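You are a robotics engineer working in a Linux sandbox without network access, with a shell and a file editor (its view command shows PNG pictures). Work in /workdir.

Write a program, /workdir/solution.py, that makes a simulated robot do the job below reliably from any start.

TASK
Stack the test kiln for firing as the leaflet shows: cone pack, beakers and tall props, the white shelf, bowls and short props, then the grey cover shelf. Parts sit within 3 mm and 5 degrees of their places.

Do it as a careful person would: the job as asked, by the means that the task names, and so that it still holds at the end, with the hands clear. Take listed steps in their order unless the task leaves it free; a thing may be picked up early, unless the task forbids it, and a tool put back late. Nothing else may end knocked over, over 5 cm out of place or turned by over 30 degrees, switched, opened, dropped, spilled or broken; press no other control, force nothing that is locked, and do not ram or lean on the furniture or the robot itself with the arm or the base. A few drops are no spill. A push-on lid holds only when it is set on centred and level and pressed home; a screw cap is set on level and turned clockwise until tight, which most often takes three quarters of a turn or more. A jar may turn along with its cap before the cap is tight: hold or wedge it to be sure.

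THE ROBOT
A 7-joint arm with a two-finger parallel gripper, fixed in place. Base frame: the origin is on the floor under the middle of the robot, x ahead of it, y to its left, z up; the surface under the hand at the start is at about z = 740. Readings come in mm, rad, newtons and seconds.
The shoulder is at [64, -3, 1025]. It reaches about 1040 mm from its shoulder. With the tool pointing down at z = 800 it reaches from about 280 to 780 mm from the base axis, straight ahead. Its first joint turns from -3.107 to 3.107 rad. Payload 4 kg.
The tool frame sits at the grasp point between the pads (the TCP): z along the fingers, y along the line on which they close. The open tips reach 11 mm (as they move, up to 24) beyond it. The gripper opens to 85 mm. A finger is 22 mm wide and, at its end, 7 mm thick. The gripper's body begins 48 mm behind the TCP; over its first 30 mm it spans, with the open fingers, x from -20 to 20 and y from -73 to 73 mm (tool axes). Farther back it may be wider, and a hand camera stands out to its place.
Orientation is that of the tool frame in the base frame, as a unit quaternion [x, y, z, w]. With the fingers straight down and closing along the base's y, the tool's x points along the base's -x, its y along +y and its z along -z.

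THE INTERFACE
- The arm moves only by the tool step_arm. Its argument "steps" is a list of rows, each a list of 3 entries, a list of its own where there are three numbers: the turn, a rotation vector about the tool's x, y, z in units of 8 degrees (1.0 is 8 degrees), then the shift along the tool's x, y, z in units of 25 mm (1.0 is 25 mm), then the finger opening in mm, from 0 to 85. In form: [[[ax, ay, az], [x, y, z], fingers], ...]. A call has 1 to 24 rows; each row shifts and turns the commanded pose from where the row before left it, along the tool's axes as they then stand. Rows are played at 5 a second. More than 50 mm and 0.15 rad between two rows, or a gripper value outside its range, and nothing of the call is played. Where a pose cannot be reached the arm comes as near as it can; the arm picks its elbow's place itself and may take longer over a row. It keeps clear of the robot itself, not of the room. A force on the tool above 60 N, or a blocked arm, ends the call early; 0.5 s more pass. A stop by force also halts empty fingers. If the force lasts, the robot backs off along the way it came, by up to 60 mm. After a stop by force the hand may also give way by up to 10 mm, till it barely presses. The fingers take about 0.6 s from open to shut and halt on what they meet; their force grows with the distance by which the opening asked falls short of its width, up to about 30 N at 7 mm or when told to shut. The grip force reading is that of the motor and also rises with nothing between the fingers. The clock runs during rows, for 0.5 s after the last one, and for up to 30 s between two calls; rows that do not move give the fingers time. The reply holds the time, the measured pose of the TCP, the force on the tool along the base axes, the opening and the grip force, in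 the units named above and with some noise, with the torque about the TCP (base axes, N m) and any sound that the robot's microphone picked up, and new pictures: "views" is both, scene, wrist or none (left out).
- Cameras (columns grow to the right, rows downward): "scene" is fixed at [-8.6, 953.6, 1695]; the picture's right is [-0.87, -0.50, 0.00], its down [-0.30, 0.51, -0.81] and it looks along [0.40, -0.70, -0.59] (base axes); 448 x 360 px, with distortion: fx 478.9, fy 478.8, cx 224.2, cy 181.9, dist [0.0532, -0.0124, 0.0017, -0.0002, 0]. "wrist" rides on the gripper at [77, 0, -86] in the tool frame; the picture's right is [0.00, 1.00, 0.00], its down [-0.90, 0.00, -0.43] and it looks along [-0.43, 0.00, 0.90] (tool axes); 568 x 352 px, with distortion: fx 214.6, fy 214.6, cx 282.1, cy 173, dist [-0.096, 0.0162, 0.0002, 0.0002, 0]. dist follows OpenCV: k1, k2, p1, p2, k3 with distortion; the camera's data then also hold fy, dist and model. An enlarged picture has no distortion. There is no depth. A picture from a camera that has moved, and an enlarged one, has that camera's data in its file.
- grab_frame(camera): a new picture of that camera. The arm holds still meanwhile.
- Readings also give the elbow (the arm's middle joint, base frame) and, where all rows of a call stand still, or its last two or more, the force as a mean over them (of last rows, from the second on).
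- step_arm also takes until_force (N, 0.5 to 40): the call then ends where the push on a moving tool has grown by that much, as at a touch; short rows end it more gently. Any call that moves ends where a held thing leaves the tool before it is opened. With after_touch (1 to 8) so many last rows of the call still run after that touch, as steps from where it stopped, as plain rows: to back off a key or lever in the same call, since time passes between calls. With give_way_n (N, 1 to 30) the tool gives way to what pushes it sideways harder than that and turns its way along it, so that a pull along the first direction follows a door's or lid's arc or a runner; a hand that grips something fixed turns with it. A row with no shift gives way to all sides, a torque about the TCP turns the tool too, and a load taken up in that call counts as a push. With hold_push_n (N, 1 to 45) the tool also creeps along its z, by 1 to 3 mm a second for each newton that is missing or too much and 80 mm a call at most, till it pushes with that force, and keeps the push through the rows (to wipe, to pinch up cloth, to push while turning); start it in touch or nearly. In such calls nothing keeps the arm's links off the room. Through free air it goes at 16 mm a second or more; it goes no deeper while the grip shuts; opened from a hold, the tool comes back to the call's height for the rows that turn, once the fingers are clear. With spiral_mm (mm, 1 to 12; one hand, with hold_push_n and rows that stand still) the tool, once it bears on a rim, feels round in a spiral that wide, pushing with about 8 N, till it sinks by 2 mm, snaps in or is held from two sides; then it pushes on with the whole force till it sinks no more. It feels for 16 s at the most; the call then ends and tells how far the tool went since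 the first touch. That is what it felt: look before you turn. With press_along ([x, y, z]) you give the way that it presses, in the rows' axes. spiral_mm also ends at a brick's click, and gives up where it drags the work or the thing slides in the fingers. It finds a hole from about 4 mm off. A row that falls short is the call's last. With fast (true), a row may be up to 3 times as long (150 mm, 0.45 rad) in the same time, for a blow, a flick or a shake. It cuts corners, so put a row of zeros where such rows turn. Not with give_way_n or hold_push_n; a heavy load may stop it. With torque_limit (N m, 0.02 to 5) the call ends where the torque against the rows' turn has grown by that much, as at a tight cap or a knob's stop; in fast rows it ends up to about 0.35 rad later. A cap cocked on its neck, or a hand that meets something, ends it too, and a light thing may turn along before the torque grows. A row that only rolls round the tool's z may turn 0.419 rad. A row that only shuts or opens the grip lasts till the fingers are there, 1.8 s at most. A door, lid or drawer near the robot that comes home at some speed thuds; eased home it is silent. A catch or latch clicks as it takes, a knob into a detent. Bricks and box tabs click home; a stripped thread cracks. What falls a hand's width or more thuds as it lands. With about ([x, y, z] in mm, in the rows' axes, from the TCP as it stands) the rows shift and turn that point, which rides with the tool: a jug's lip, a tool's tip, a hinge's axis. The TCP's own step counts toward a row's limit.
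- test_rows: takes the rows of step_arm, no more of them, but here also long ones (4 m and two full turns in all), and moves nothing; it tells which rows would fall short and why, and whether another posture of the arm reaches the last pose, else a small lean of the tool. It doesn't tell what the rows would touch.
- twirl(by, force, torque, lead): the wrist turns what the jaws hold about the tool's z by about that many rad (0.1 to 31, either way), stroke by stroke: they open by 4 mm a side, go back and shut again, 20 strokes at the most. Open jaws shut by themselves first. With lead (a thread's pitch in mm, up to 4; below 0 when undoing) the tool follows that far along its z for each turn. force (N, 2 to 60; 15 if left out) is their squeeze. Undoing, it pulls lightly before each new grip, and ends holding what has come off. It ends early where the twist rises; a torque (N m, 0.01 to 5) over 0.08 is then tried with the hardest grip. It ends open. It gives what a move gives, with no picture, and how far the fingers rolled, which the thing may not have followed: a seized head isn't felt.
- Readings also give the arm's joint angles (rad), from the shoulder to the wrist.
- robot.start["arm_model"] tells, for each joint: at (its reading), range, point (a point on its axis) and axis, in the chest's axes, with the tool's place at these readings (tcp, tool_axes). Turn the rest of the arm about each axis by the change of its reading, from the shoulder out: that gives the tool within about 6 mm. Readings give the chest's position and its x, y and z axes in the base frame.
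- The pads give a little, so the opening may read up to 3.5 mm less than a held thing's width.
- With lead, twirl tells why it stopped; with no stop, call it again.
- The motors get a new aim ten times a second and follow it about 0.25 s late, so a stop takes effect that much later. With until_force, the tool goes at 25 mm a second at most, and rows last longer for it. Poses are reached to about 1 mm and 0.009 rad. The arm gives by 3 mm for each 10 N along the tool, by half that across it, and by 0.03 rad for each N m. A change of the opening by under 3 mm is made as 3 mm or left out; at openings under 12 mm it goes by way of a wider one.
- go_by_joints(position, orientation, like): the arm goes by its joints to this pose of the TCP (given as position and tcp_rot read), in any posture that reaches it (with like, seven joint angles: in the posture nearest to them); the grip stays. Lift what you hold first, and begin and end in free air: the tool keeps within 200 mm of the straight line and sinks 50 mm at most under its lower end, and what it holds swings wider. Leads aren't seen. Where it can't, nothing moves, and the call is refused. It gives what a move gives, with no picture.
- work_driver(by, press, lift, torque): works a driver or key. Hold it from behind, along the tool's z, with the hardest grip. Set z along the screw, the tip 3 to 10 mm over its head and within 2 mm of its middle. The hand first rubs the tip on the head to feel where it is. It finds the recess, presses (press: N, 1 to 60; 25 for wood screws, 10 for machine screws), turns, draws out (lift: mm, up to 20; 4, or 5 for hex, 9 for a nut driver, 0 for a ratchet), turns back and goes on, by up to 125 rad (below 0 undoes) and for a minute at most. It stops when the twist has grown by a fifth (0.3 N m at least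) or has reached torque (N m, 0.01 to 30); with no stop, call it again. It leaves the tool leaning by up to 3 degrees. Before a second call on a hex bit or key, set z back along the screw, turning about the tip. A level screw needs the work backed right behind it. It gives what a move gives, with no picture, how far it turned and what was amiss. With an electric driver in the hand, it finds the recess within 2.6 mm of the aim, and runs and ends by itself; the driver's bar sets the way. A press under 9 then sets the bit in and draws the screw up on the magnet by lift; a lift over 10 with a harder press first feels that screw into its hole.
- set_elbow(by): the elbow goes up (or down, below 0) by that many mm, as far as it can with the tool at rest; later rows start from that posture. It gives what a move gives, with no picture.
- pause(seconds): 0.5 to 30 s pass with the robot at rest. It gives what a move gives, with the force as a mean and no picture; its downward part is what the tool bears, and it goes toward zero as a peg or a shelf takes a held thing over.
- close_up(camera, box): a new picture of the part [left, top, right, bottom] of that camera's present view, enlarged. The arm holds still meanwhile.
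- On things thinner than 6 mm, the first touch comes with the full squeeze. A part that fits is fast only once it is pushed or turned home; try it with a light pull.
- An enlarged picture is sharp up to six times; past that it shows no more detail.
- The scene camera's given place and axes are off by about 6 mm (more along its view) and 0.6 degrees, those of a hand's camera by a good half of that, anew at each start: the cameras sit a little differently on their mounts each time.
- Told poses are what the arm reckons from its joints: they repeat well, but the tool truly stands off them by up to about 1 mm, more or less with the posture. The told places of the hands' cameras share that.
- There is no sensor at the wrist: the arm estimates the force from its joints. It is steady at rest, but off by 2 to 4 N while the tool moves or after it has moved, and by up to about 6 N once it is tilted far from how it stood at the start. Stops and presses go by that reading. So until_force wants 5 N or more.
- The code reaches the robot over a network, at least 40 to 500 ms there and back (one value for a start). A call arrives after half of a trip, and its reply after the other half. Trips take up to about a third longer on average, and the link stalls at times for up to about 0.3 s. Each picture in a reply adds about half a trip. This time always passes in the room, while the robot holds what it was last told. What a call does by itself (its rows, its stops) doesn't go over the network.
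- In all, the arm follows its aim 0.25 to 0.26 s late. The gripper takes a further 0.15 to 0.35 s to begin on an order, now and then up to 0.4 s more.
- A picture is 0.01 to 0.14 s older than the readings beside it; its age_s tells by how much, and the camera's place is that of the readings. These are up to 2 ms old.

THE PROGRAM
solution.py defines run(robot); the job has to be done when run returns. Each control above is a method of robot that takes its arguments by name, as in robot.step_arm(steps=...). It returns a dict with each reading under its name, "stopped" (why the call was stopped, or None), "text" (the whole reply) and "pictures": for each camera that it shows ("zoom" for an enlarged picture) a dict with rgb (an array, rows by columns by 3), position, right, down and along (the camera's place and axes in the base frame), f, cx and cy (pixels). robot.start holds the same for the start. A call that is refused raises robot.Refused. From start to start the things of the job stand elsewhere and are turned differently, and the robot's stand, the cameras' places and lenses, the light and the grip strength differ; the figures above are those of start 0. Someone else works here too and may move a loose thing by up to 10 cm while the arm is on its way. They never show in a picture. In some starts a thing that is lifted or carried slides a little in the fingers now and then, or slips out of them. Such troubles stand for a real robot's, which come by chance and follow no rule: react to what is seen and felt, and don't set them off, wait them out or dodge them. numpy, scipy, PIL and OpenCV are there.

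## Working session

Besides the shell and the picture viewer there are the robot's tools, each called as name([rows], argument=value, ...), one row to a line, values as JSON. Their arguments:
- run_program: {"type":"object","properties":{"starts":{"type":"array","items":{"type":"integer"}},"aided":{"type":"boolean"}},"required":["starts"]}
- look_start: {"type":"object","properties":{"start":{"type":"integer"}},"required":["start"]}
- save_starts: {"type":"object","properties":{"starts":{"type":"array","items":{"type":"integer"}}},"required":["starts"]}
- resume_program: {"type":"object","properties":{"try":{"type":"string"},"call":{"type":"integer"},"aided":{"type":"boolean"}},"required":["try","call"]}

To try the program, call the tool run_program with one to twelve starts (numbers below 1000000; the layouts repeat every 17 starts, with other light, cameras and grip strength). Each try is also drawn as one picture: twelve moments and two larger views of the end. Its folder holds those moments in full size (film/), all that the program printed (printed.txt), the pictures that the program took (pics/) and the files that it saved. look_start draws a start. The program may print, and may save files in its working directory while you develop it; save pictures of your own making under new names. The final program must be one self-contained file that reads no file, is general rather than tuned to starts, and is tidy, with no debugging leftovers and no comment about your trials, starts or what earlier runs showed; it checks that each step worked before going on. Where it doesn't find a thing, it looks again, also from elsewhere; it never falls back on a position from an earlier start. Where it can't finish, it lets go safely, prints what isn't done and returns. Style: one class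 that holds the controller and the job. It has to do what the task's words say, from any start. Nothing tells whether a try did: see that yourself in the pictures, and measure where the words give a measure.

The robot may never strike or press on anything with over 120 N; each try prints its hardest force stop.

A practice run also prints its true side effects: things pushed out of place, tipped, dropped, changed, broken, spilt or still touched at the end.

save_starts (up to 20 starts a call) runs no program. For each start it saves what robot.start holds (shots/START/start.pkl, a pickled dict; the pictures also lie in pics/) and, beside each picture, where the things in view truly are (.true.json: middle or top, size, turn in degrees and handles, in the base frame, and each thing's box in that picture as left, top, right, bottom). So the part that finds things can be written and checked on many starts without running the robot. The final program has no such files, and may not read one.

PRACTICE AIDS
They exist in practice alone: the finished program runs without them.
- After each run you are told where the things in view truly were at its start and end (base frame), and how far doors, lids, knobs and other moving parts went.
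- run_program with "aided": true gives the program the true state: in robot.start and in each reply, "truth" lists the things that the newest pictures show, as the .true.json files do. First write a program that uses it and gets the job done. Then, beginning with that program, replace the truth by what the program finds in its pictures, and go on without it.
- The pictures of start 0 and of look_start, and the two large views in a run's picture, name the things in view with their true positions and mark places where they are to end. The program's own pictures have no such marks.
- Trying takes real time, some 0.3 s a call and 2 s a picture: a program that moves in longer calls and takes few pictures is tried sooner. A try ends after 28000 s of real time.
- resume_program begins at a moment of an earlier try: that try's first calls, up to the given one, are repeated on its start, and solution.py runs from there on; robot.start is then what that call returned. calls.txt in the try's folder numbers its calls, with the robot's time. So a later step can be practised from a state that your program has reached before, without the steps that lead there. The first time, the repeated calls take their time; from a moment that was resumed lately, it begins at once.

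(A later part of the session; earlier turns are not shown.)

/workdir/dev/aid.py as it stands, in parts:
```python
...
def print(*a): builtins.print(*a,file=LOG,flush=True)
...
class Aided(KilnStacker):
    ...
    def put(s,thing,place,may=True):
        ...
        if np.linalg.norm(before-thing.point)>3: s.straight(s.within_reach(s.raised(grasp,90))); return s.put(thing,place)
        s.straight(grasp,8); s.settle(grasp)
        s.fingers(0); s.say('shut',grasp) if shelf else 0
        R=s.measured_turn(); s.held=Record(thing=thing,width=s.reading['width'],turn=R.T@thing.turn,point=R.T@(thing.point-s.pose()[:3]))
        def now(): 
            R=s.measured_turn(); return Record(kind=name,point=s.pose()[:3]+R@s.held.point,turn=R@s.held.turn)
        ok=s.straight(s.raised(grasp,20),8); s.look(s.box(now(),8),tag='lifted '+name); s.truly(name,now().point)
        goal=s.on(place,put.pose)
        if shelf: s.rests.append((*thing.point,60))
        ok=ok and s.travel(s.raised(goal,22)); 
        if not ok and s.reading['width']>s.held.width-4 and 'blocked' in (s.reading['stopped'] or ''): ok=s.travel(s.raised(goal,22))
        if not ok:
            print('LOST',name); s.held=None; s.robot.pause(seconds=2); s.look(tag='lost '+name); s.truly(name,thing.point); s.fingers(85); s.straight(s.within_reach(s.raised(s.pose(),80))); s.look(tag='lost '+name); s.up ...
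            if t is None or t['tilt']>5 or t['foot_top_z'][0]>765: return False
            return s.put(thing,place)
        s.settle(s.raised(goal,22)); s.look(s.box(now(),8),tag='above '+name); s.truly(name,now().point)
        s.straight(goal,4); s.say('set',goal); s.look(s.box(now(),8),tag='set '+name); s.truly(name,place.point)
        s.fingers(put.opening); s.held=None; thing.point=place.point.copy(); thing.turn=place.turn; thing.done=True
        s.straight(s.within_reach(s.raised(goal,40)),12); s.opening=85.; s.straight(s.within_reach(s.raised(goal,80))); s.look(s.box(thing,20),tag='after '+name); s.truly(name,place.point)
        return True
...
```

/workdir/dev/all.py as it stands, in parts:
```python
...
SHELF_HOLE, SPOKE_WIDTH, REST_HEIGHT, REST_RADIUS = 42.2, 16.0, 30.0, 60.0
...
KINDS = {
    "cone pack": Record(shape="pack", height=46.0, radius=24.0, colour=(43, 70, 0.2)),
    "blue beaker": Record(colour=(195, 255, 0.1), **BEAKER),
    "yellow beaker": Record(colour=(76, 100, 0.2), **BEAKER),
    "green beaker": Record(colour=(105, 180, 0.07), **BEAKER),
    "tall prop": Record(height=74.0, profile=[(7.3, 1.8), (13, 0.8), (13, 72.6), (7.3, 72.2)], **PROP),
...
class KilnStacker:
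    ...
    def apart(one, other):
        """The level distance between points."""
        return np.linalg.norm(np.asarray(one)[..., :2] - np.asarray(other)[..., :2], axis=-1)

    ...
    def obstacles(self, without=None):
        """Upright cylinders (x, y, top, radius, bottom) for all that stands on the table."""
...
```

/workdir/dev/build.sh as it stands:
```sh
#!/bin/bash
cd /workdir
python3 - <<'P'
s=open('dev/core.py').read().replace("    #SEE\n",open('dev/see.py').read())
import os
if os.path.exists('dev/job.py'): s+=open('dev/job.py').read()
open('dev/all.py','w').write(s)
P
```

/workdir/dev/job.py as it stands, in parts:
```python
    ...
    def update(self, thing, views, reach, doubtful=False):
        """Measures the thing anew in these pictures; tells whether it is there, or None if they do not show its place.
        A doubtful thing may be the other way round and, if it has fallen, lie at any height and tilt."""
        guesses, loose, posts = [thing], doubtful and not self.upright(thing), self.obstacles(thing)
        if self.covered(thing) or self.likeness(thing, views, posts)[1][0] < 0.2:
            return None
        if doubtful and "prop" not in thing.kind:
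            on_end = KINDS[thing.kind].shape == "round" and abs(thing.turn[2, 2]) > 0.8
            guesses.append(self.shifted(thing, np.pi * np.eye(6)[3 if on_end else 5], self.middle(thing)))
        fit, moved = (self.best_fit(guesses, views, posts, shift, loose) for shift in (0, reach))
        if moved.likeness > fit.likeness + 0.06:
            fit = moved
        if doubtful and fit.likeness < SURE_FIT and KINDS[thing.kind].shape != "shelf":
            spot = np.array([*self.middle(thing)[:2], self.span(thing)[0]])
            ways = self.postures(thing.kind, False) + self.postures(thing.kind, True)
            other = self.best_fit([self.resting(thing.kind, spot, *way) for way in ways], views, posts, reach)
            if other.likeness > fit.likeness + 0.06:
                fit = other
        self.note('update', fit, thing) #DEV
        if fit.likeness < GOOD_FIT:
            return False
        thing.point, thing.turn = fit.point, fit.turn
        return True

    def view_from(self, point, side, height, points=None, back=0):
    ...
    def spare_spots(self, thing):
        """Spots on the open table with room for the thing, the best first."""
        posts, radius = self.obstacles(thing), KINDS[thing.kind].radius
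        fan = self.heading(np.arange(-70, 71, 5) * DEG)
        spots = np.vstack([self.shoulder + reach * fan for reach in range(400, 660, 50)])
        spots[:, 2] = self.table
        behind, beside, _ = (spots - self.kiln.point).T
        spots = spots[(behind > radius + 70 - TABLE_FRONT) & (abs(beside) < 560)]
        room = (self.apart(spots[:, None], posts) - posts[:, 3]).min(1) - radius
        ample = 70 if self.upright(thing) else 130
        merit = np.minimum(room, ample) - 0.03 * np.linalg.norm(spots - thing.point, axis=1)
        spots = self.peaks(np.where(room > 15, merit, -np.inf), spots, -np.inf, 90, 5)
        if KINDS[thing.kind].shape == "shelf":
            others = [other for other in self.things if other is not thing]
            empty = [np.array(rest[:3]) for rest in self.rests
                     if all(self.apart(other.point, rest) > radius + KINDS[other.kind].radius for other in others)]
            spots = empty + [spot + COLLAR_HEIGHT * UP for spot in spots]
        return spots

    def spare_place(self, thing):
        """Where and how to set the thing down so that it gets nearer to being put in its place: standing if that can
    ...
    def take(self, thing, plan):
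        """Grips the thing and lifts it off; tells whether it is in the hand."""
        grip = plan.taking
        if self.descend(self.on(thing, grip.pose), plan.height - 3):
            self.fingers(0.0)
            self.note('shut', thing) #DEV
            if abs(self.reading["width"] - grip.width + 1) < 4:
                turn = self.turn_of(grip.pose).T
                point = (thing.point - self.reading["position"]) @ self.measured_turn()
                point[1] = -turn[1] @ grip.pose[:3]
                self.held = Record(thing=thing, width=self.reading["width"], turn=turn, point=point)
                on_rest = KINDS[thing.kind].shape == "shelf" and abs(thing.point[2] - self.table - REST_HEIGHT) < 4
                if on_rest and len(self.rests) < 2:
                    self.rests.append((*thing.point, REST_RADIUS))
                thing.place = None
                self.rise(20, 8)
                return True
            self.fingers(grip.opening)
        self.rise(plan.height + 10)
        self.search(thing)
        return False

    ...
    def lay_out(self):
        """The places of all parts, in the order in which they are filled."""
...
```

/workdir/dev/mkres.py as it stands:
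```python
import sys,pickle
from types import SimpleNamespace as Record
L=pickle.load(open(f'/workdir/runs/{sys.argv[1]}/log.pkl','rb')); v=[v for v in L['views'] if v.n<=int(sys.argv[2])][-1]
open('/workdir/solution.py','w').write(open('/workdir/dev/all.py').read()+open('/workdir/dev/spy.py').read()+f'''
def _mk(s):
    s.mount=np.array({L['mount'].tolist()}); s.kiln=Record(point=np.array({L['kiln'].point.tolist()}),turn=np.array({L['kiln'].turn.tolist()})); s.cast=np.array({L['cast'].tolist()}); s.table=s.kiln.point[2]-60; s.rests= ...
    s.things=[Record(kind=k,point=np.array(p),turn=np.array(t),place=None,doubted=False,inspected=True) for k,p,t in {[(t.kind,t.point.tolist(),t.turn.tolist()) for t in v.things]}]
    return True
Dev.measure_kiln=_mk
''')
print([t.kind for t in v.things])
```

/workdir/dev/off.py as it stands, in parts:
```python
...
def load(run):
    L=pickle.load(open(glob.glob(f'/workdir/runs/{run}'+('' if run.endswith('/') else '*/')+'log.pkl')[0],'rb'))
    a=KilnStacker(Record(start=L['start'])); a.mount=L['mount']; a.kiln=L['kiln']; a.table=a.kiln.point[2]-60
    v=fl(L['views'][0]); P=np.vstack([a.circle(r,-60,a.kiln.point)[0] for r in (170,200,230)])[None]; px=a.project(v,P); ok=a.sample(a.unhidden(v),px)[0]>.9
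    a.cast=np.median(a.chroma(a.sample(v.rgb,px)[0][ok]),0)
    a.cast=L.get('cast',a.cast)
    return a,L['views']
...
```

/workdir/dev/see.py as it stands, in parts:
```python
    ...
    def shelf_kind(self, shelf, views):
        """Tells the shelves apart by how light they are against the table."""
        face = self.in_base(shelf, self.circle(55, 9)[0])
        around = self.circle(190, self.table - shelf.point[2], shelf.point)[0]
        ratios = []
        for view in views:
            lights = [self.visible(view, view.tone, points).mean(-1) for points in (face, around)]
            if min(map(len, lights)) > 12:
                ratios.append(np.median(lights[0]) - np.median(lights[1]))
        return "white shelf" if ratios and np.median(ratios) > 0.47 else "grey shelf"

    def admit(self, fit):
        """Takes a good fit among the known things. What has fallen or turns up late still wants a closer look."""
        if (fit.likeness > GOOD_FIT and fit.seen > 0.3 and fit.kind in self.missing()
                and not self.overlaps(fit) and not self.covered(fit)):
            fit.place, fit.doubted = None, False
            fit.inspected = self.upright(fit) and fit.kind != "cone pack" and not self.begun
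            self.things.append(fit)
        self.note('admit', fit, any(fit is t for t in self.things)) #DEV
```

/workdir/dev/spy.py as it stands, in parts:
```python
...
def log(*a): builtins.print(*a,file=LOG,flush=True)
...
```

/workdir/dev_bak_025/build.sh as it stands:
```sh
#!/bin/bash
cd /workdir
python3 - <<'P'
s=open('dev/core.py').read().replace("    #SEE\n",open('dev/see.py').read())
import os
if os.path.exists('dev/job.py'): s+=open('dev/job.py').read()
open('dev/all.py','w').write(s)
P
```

```bash
cd /workdir; cp -r dev dev_bak_028; python3 - <<'EOF'
import re
def sub(f,a,b):
    s=open(f).read(); assert s.count(a)==1,(f,a,s.count(a)); open(f,'w').write(s.replace(a,b))
sub('dev/job.py','''            if abs(self.reading["width"] - grip.width + 1) < 4:''','''            if not self.reading["stopped"] and abs(self.reading["width"] - grip.width + 1) < 4:''')
sub('dev/job.py','''                on_rest = KINDS[thing.kind].shape == "shelf" and abs(thing.point[2] - self.table - REST_HEIGHT) < 4
                if on_rest and len(self.rests) < 2:
                    self.rests.append((*thing.point, REST_RADIUS))
''','')
sub('dev/see.py','''            self.things.append(fit)
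''','''            self.things.append(fit)
            on_rest = KINDS[fit.kind].shape == "shelf" and abs(fit.point[2] - self.table - REST_HEIGHT) < 4
            if on_rest and not self.begun and all(self.apart(fit.point, rest) > 2 * REST_RADIUS for rest in self.rests):
                self.rests.append((*fit.point, REST_RADIUS))
''')
sub('dev/see.py','''        """Tells the shelves apart by how light they are against the table."""''','''        """Tells the shelves apart by how light they are against the table, allowing that white clips in a glare."""''')
sub('dev/see.py','''np.median(lights[0]) - np.median(lights[1]))''','''np.median(lights[0]) - min(np.median(lights[1]), np.log(140)))''')
sub('dev/job.py','''        posts, radius = self.obstacles(thing), KINDS[thing.kind].radius
        fan =''','''        shelf, radius = KINDS[thing.kind].shape == "shelf", KINDS[thing.kind].radius
        posts = self.obstacles(None if shelf else thing)
        fan =''')
sub('dev/job.py','''        if KINDS[thing.kind].shape == "shelf":
            others = [other for other in self.things if other is not thing]
            empty = [np.array(rest[:3]) for rest in self.rests
                     if all(self.apart(other.point, rest) > radius + KINDS[other.kind].radius for other in others)]
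''','''        if shelf:
            empty = [np.array(rest[:3]) for rest in self.rests
                     if all(self.apart(other.point, rest) > radius + KINDS[other.kind].radius for other in self.things)]
''')
sub('dev/mkres.py','''    return True
''','''    s.rests+=[(*t.point,60.0) for t in s.things if 'shelf' in t.kind and abs(t.point[2]-770)<4 and all(s.apart(t.point,r)>100 for r in s.rests)]
    return True
''')
EOF
dev/build.sh; cat > dev/h4.py <<'EOF'
exec(open('/workdir/dev/off.py').read())
for run in sorted(glob.glob('/workdir/runs/023*/'))+['/workdir/runs/026_start90/']:
    a,V=load(run.split('/')[-2]+'/'); a.lay_out()
    v=[v for v in V if v.tag=='approach'][4]
    a.things=[Record(kind=t.kind,point=t.point,turn=t.turn,place=None,doubted=False,inspected=True) for t in v.things]; a.begun=True
    a.rests=[(*t.point,60.) for t in a.things if 'shelf' in t.kind]
    o=[]
    for t in a.things:
        if 'shelf' in t.kind:
            p=a.spare_place(t); o.append((t.kind,t.point[:2].round(),p and p.point.round(), p and round(((a.apart(p.point,a.obstacles())-a.obstacles()[:,3]).min()-95))))
    print(run[-12:],o)
EOF
python3 dev/h4.py
```

```text
023_start67/ [('white shelf', array([705., 448.]), array([449., 389., 747.]), 72), ('grey shelf', array([ 742., -117.]), array([ 449., -389.,  747.]), 71)]
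023_start79/ [('white shelf', array([743., 138.]), array([592., 373., 747.]), 89), ('grey shelf', array([ 740., -429.]), array([470., 287., 747.]), 80)]
023_start80/ [('white shelf', array([758., 315.]), array([433., 532., 747.]), 113), ('grey shelf', array([ 767., -245.]), array([ 404., -491.,  747.]), 81)]
023_start81/ [('white shelf', array([760., 399.]), array([404., 491., 748.]), 92), ('grey shelf', array([ 742., -107.]), array([ 382., -383.,  748.]), 67)]
023_start82/ [('white shelf', array([765., 296.]), array([433., 533., 748.]), 89), ('grey shelf', array([ 766., -247.]), array([375., 451., 748.]), 97)]
023_start83/ [('white shelf', array([763.,  84.]), array([623., 325., 747.]), 88), ('grey shelf', array([ 756., -396.]), array([ 376., -451.,  747.]), 90)]
023_start84/ [('white shelf', array([706., 451.]), array([375., 451., 748.]), 55), ('grey shelf', array([ 743., -115.]), array([ 449., -389.,  748.]), 72)]
023_start85/ [('white shelf', array([762., 223.]), array([446., 459., 747.]), 91), ('grey shelf', array([ 765., -345.]), array([381., 383., 747.]), 88)]
023_start86/ [('grey shelf', array([ 763., -192.]), array([ 381., -383.,  747.]), 79), ('white shelf', array([740., 283.]), array([433., 532., 747.]), 89)]
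023_start87/ [('white shelf', array([753., 391.]), array([385., 563., 747.]), 96), ('grey shelf', array([ 764., -143.]), array([ 388., -229.,  747.]), 82)]
023_start88/ [('white shelf', array([749.,  36.]), array([649., 275., 746.]), 69), ('grey shelf', array([ 745., -430.]), array([579., 300., 746.]), 76)]
023_start89/ [('white shelf', array([710., 161.]), array([375., 451., 747.]), 78), ('grey shelf', array([ 736., -310.]), array([ 433., -532.,  747.]), 90)]
026_start90/ [('white shelf', array([764., -16.]), array([429., 258., 747.]), 82), ('grey shelf', array([ 765., -545.]), array([388., 229., 747.]), 88)]
```

```bash
cd /workdir; python3 dev/mkres.py 026_start90 250
```

```text
['white shelf', 'grey shelf', 'blue beaker', 'yellow beaker', 'green beaker', 'short prop', 'short prop', 'tall prop', 'short prop', 'tall prop', 'bowl', 'bowl', 'bowl', 'cone pack']
```

resume_program(try="026_start90", call=250, aided=true)

```text
start 90: the program ran to its end; ended at 1073 s after 309 calls; force stops 0; side effects: none; picture: runs/029_start90/film.png
truly, at the start (base frame, mm): tall kiln prop middle [550.0, -136.0, 777.0], turned 180.0 degrees; tall kiln prop middle [679.0, 110.0, 777.0], turned 173.0 degrees; tall kiln prop middle [537.0, 102.0, 777.0], turned -40.0 degrees; short kiln prop middle [574.0, -522.0, 765.0], turned 104.0 degrees; short kiln prop middle [836.0, -341.0, 765.0], turned -22.0 degrees; short kiln prop middle [532.0, -679.0, 765.0], turned -142.0 degrees; white kiln shelf middle [765.0, -15.0, 774.0], turned -90.0 degrees; grey cover shelf middle [765.0, -545.0, 771.0], turned -90.0 degrees; blue beaker middle [418.0, -28.0, 769.0], turned 106.0 degrees; small pink bowl middle [520.0, -460.0, 756.0], turned -4.0 degrees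; green beaker middle [623.0, 19.0, 769.0], turned -126.0 degrees; small pink bowl middle [477.0, -204.0, 756.0], turned 34.0 degrees; yellow beaker middle [541.0, -57.0, 769.0], turned -85.0 degrees; small pink bowl middle [349.0, -337.0, 756.0], turned 101.0 degrees; cone pack middle [353.0, -477.0, 763.0], turned 109.0 degrees
truly, at the end (base frame, mm): tall kiln prop middle [603.0, -346.0, 837.0], turned -80.0 degrees; short kiln prop middle [603.0, -346.0, 908.0], turned -52.0 degrees; white kiln shelf middle [641.0, -280.0, 878.0], turned -90.0 degrees; grey cover shelf middle [641.0, -281.0, 934.0], turned -89.0 degrees; blue beaker middle [577.0, -279.0, 829.0], turned 77.0 degrees; small pink bowl middle [573.0, -280.0, 899.0], turned 27.0 degrees; green beaker middle [673.0, -335.0, 829.0], turned -155.0 degrees; small pink bowl middle [675.0, -221.0, 899.0], turned 7.0 degrees; yellow beaker middle [673.0, -224.0, 829.0], turned -45.0 degrees; small pink bowl middle [674.0, -339.0, 899.0], turned 116.0 degrees; cone pack middle [641.0, -279.0, 823.0], turned -90.0 degrees
The kiln is stacked.
```

```bash
cd /workdir; grep -v -e 'update survey' -e 'admit False' -e 'update check' runs/029_start90/log.txt | cut -c1-200 | head -60
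```

```text
31 t=539.7 CARRY white shelf [764.5 -16.1 770. ] tilt 0 yaw -0 -> [649.2 274.7 747. ] tilt 0
  34 update approach white shelf like 0.92/0.5 moved [0.  0.1 0. ] turned [ 0.  0. -0.] | fit-true [-0.5 -1.   0.5] tilt 0 yaw -90.0
  37 shut w=16.1 hand [-0.2 -0.3  5.2] F=[-2.4, 0.0, 0.8]
  41 held measure_held white shelf like 0.89/0.0 moved [ 0.3 -0.8 -0.9] turned [ 0.1 -0.2  0.5] | fit-true [-0.4 -0.9 -1.2] tilt 1 yaw -60.0
  42 down off [ 0.3  0.3 -0.4] F=[-0.2, 0.0, -4.3] hand [29.6  0.   4.9] J3=-0.677
  45 update carry white shelf like 0.92/0.6 moved [0.3 0.2 0. ] turned [ 0.  -0.  -0.2] | fit-true [-0.5 -2.1  0.5] tilt 0 yaw -61.0
  59 admit True tall prop [697.3 -65.  753. ] tilt 90 yaw 96 like 0.69/2.8
  63 update inspect tall prop like 0.90/1.8 moved [-0.6 -0.9  1.7] turned [-1.7 -2.6  0.1] | fit-true [-1.  -0.1  0.5] tilt 90 yaw 6.0
63 t=611.6 CARRY tall prop [696.7 -65.9 754.7] tilt 92 yaw 96 -> [458.6 -71.9 753. ] tilt 90
  66 update approach tall prop like 0.88/0.6 moved [ 1.6 -1.   0. ] turned [-0.  -0.   1.5] | fit-true [-0.4 -1.2  0.5] tilt 90 yaw 6.0
  69 shut w=74.4 hand [ 7.1 -2.1 -0.1] F=[-3.0, 0.4, 1.4]
  73 held measure_held tall prop like 0.93/0.0 moved [-0.1  0.1 -0.2] turned [0.3 0.2 0.2] | fit-true [-1.2 -0.2 -0.1] tilt 88 yaw -1.0
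  76 down off [ 0.4 -0.5  1.2] F=[-3.4, -0.1, 8.4] hand [-0.2 -0.7  0.1] J3=-0.066
  79 update carry tall prop like 0.95/1.0 moved [ 3.2 -1.2  0. ] turned [ 0.   0.  -0.7] | fit-true [ 0.3 -1.1  1. ] tilt 90 yaw -1.0
  83 update inspect tall prop like 0.88/2.0 moved [-0.4  0.5  1.7] turned [-2.7 17.1 -0.7] | fit-true [-0.  -0.6  0.8] tilt 90 yaw -1.0
83 t=645.9 CARRY tall prop [461.4 -72.5 754.7] tilt 93 yaw 89 -> [458.6 -34.9 740. ] tilt 0
  83 sweep None lean cut 21 at [ 6 20] from [405.  -64.7 857.1] [-5.2 20.1 13.8] to [463.6 -13.7 803. ] [-91.2  -4.5  40.5]
  86 update approach tall prop like 0.95/1.0 moved [0.5 0.3 0. ] turned [ 0.  -0.   0.5] | fit-true [ 0.2 -0.3  0.8] tilt 90 yaw -1.0
  89 shut w=26.0 hand [-91.   -4.6  40.5] F=[-1.2, -1.1, -0.7]
  95 held measure_held tall prop like 0.90/0.0 moved [-1.7 -1.9  0.4] turned [-1.3  1.7  0.4] | fit-true [-0.1 -0.8  0.5] tilt 3 yaw 105.0
  98 down off [0.3 0.2 0.8] F=[-0.5, -0.7, 6.1] hand [ 19.4   1.1 -50.8] J3=-0.286
  101 update carry tall prop like 0.93/1.0 moved [-0.3 -0.   0. ] turned [0. 0. 0.] | fit-true [-0.7 -1.9 -0. ] tilt 0 yaw 105.0
  105 update inspect tall prop like 0.93/2.0 moved [0.  0.1 0. ] turned [0. 0. 0.] | fit-true [-0.7 -1.8 -0. ] tilt 0 yaw 105.0
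105 t=688.9 CARRY tall prop [458.3 -34.8 740. ] tilt 0 yaw -150 -> [ 601.7 -215.1  800. ] tilt 0
  108 update approach tall prop like 0.91/1.0 moved [-0.4  0.   0. ] turned [0. 0. 0.] | fit-true [-1.1 -1.7 -0. ] tilt 0 yaw 105.0
  111 shut w=24.9 hand [ 0.1  0.  -0.1] F=[-0.7, 1.6, 2.1]
  115 held measure_held tall prop like 0.79/0.0 moved [ -0.5  -1.7 -18.9] turned [-0.8  0.3 -0. ] | fit-true [ 0.1 -1.1  0.3] tilt 0 yaw 88.0
  116 down off [0.1 0.2 0.1] F=[-2.7, 0.8, 2.3] hand [-20.2   0.8  -0. ] J3=-0.244
  119 update carry tall prop like 0.89/0.9 moved [-0.5 -0.2  0. ] turned [0. 0. 0.] | fit-true [-0.7 -1.4 -0. ] tilt 0 yaw 88.0
119 t=711.2 CARRY tall prop [536.4 101.9 740. ] tilt 0 yaw 0 -> [ 601.8 -346.8  800. ] tilt 0
  122 update approach tall prop like 0.89/1.0 moved [-0.2 -1.6  0. ] turned [0. 0. 0.] | fit-true [-0.8 -1.6 -0. ] tilt 0 yaw -40.0
  125 shut w=26.0 hand [10.1 -0.1 -0.1] F=[-1.7, 1.2, 2.9]
  130 held measure_held tall prop like 0.81/0.0 moved [ 0.2 -0.9 -0.1] turned [ 0.1 -0.4 -0. ] | fit-true [-0.9 -0.9 -0.6] tilt 1 yaw -80.0
  131 down off [-0.1  0.5  0. ] F=[-0.9, -0.5, 1.2] hand [-30.   -0.   -0.1] J3=-0.213
  134 update carry tall prop like 0.90/0.9 moved [0.4 0.1 0. ] turned [0. 0. 0.] | fit-true [-0.8 -0.7 -0. ] tilt 0 yaw -80.0
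140 t=750.1 CARRY white shelf [649.5 274.9 747. ] tilt 0 yaw 30 -> [ 639.8 -280.9  874. ] tilt 0
  144 update approach white shelf like 0.92/0.6 moved [-0.2  0.   0. ] turned [ 0.  -0.  -0.4] | fit-true [-0.7 -2.1  0.5] tilt 0 yaw -61.0
  147 shut w=16.1 hand [29.2  0.2 -0.3] F=[-0.8, 0.8, 2.3]
   CALL 148 step_arm 766.0 stopped in row 6: the held thing left the tool; the commanded pose is now the measured one [] [665.9, 284.4, 787.4] [0.237, 1.192, -0.628, 0.808, 0.602, 1.283, -0.19] 0.0 [-
  164 admit True white shelf [650.3 274.  748.1] tilt 0 yaw 30 like 0.94/3.3
  168 update inspect white shelf like 0.97/2.0 moved [0.3 0.8 0. ] turned [ 0.   0.  -0.2] | fit-true [-0.4 -1.3  1.6] tilt 0 yaw -61.0
174 t=830.1 CARRY white shelf [650.6 274.7 748.1] tilt 0 yaw 29 -> [ 639.8 -280.9  874. ] tilt 0
  179 update approach white shelf like 0.92/0.6 moved [-0.1 -0.4  0. ] turned [ 0.  -0.  -0.4] | fit-true [-0.5 -1.7  1.6] tilt 0 yaw -61.0
  182 shut w=16.1 hand [29.1 -0.1 -0.3] F=[-2.6, 2.8, 1.1]
  187 held measure_held white shelf like 0.75/0.0 moved [-0.1 -1.1 -1.4] turned [-0.3 -0.9  0.7] | fit-true [-1.1 -0.9 -0.4] tilt 0 yaw -90.0
  188 down off [-0.1 -0.6  0.4] F=[-1.1, 1.3, -2.8] hand [-0.6  0.3 -0.8] J3=-0.091
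  191 update carry white shelf like 0.84/0.6 moved [-0.2 -0.4  0. ] turned [ 0.   0.  -0.5] | fit-true [-1.5 -1.3  0.5] tilt 0 yaw -90.0
191 t=862.3 CARRY bowl [ 478.4 -206.4  740. ] tilt 0 yaw 0 -> [ 674.2 -221.8  883. ] tilt 0
  194 update approach bowl like 0.95/1.0 moved [-1.5  0.9  0. ] turned [0. 0. 0.] | fit-true [-0.1 -1.6 -0. ] tilt 0 yaw 34.0
  197 shut w=45.1 hand [10.3  0.  15. ] F=[-1.9, -1.4, 2.1]
  201 held measure_held bowl like 0.88/0.0 moved [-0.6 -1.3 -0.7] turned [-0.6 -0.3 -0.2] | fit-true [-0.7 -1.7 -1.1] tilt 1 yaw 6.0
  202 down off [ 0.5 -0.7 -0.6] F=[-3.5, 0.5, 0.1] hand [-20.1   0.2  14.8] J3=-0.026
  205 update carry bowl like 0.95/1.0 moved [ 0.8 -0.7  0. ] turned [0. 0. 0.] | fit-true [-0.  -1.6 -0. ] tilt 0 yaw 7.0
205 t=886.3 CARRY bowl [ 524.2 -458.7  740. ] tilt 0 yaw 0 -> [ 571.1 -280.9  883. ] tilt 0
  208 update approach bowl like 0.95/1.0 moved [-4.4 -2.   0. ] turned [0. 0. 0.] | fit-true [-0.2 -0.8 -0. ] tilt 0 yaw -4.0
  211 shut w=45.5 hand [-60.1   0.1   0.2] F=[-1.1, -0.6, 0.7]
  215 held measure_held bowl like 0.82/0.0 moved [-1.9 -0.6 -1.2] turned [-0.3  0.8  0.1] | fit-true [-1.6 -1.5 -1.3] tilt 0 yaw 27.0
  217 down off [ 0.3  0.2 -0.5] F=[-1.1, 0.0, -0.4] hand [-29.8   0.9   0.3] J3=-0.005
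  220 update carry bowl like 0.89/1.0 moved [ 0.9 -0.3  0. ] turned [0. 0. 0.] | fit-true [-1.1 -1.2 -0. ] tilt 0 yaw 27.0
220 t=912.1 CARRY bowl [ 351.3 -336.5  740. ] tilt 0 yaw 0 -> [ 673.8 -340.7  883. ] tilt 0
```

View /workdir/runs/029_start90/film.png

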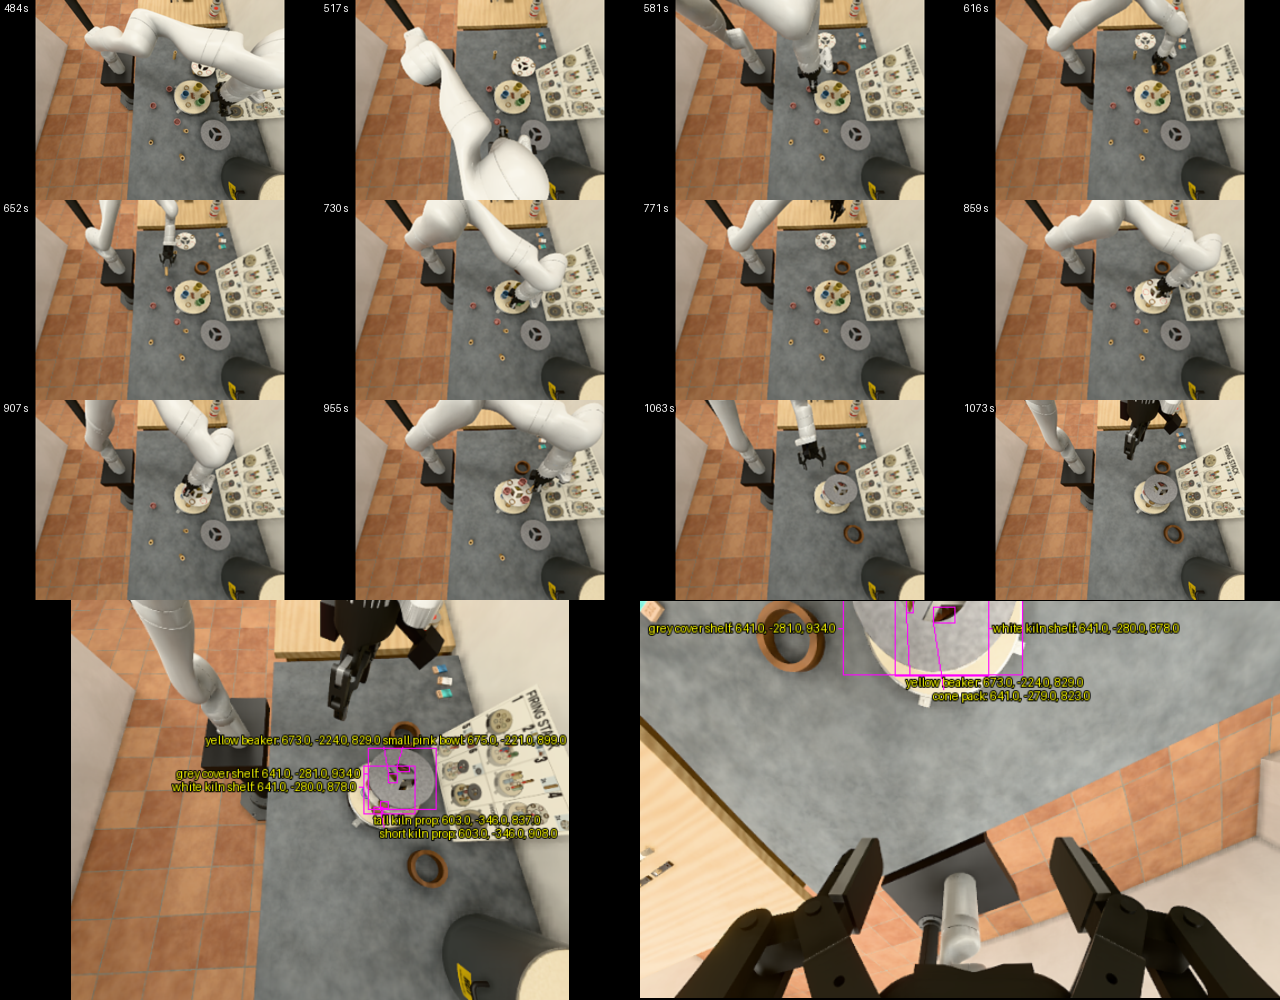

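```bash
cd /workdir; dev/build.sh; grep -v '#DEV$' dev/all.py > solution.py; python3 -m py_compile solution.py; awk 'length>120' solution.py; wc solution.py; grep -n -i -E 'note|DEV|truth|start [0-9]|trial' solution.py; python3 -m pyflakes solution.py 2>&1 | head; cp solution.py clean_030.py
```

```text
 1533  9877 84799 solution.py
414:        return self.develop(Record(rgb=picture["rgb"].astype(np.float32), eye=np.array(picture["position"]), axes=axes,
641:    def develop(self, view):
python3.13: No module named pyflakes
```

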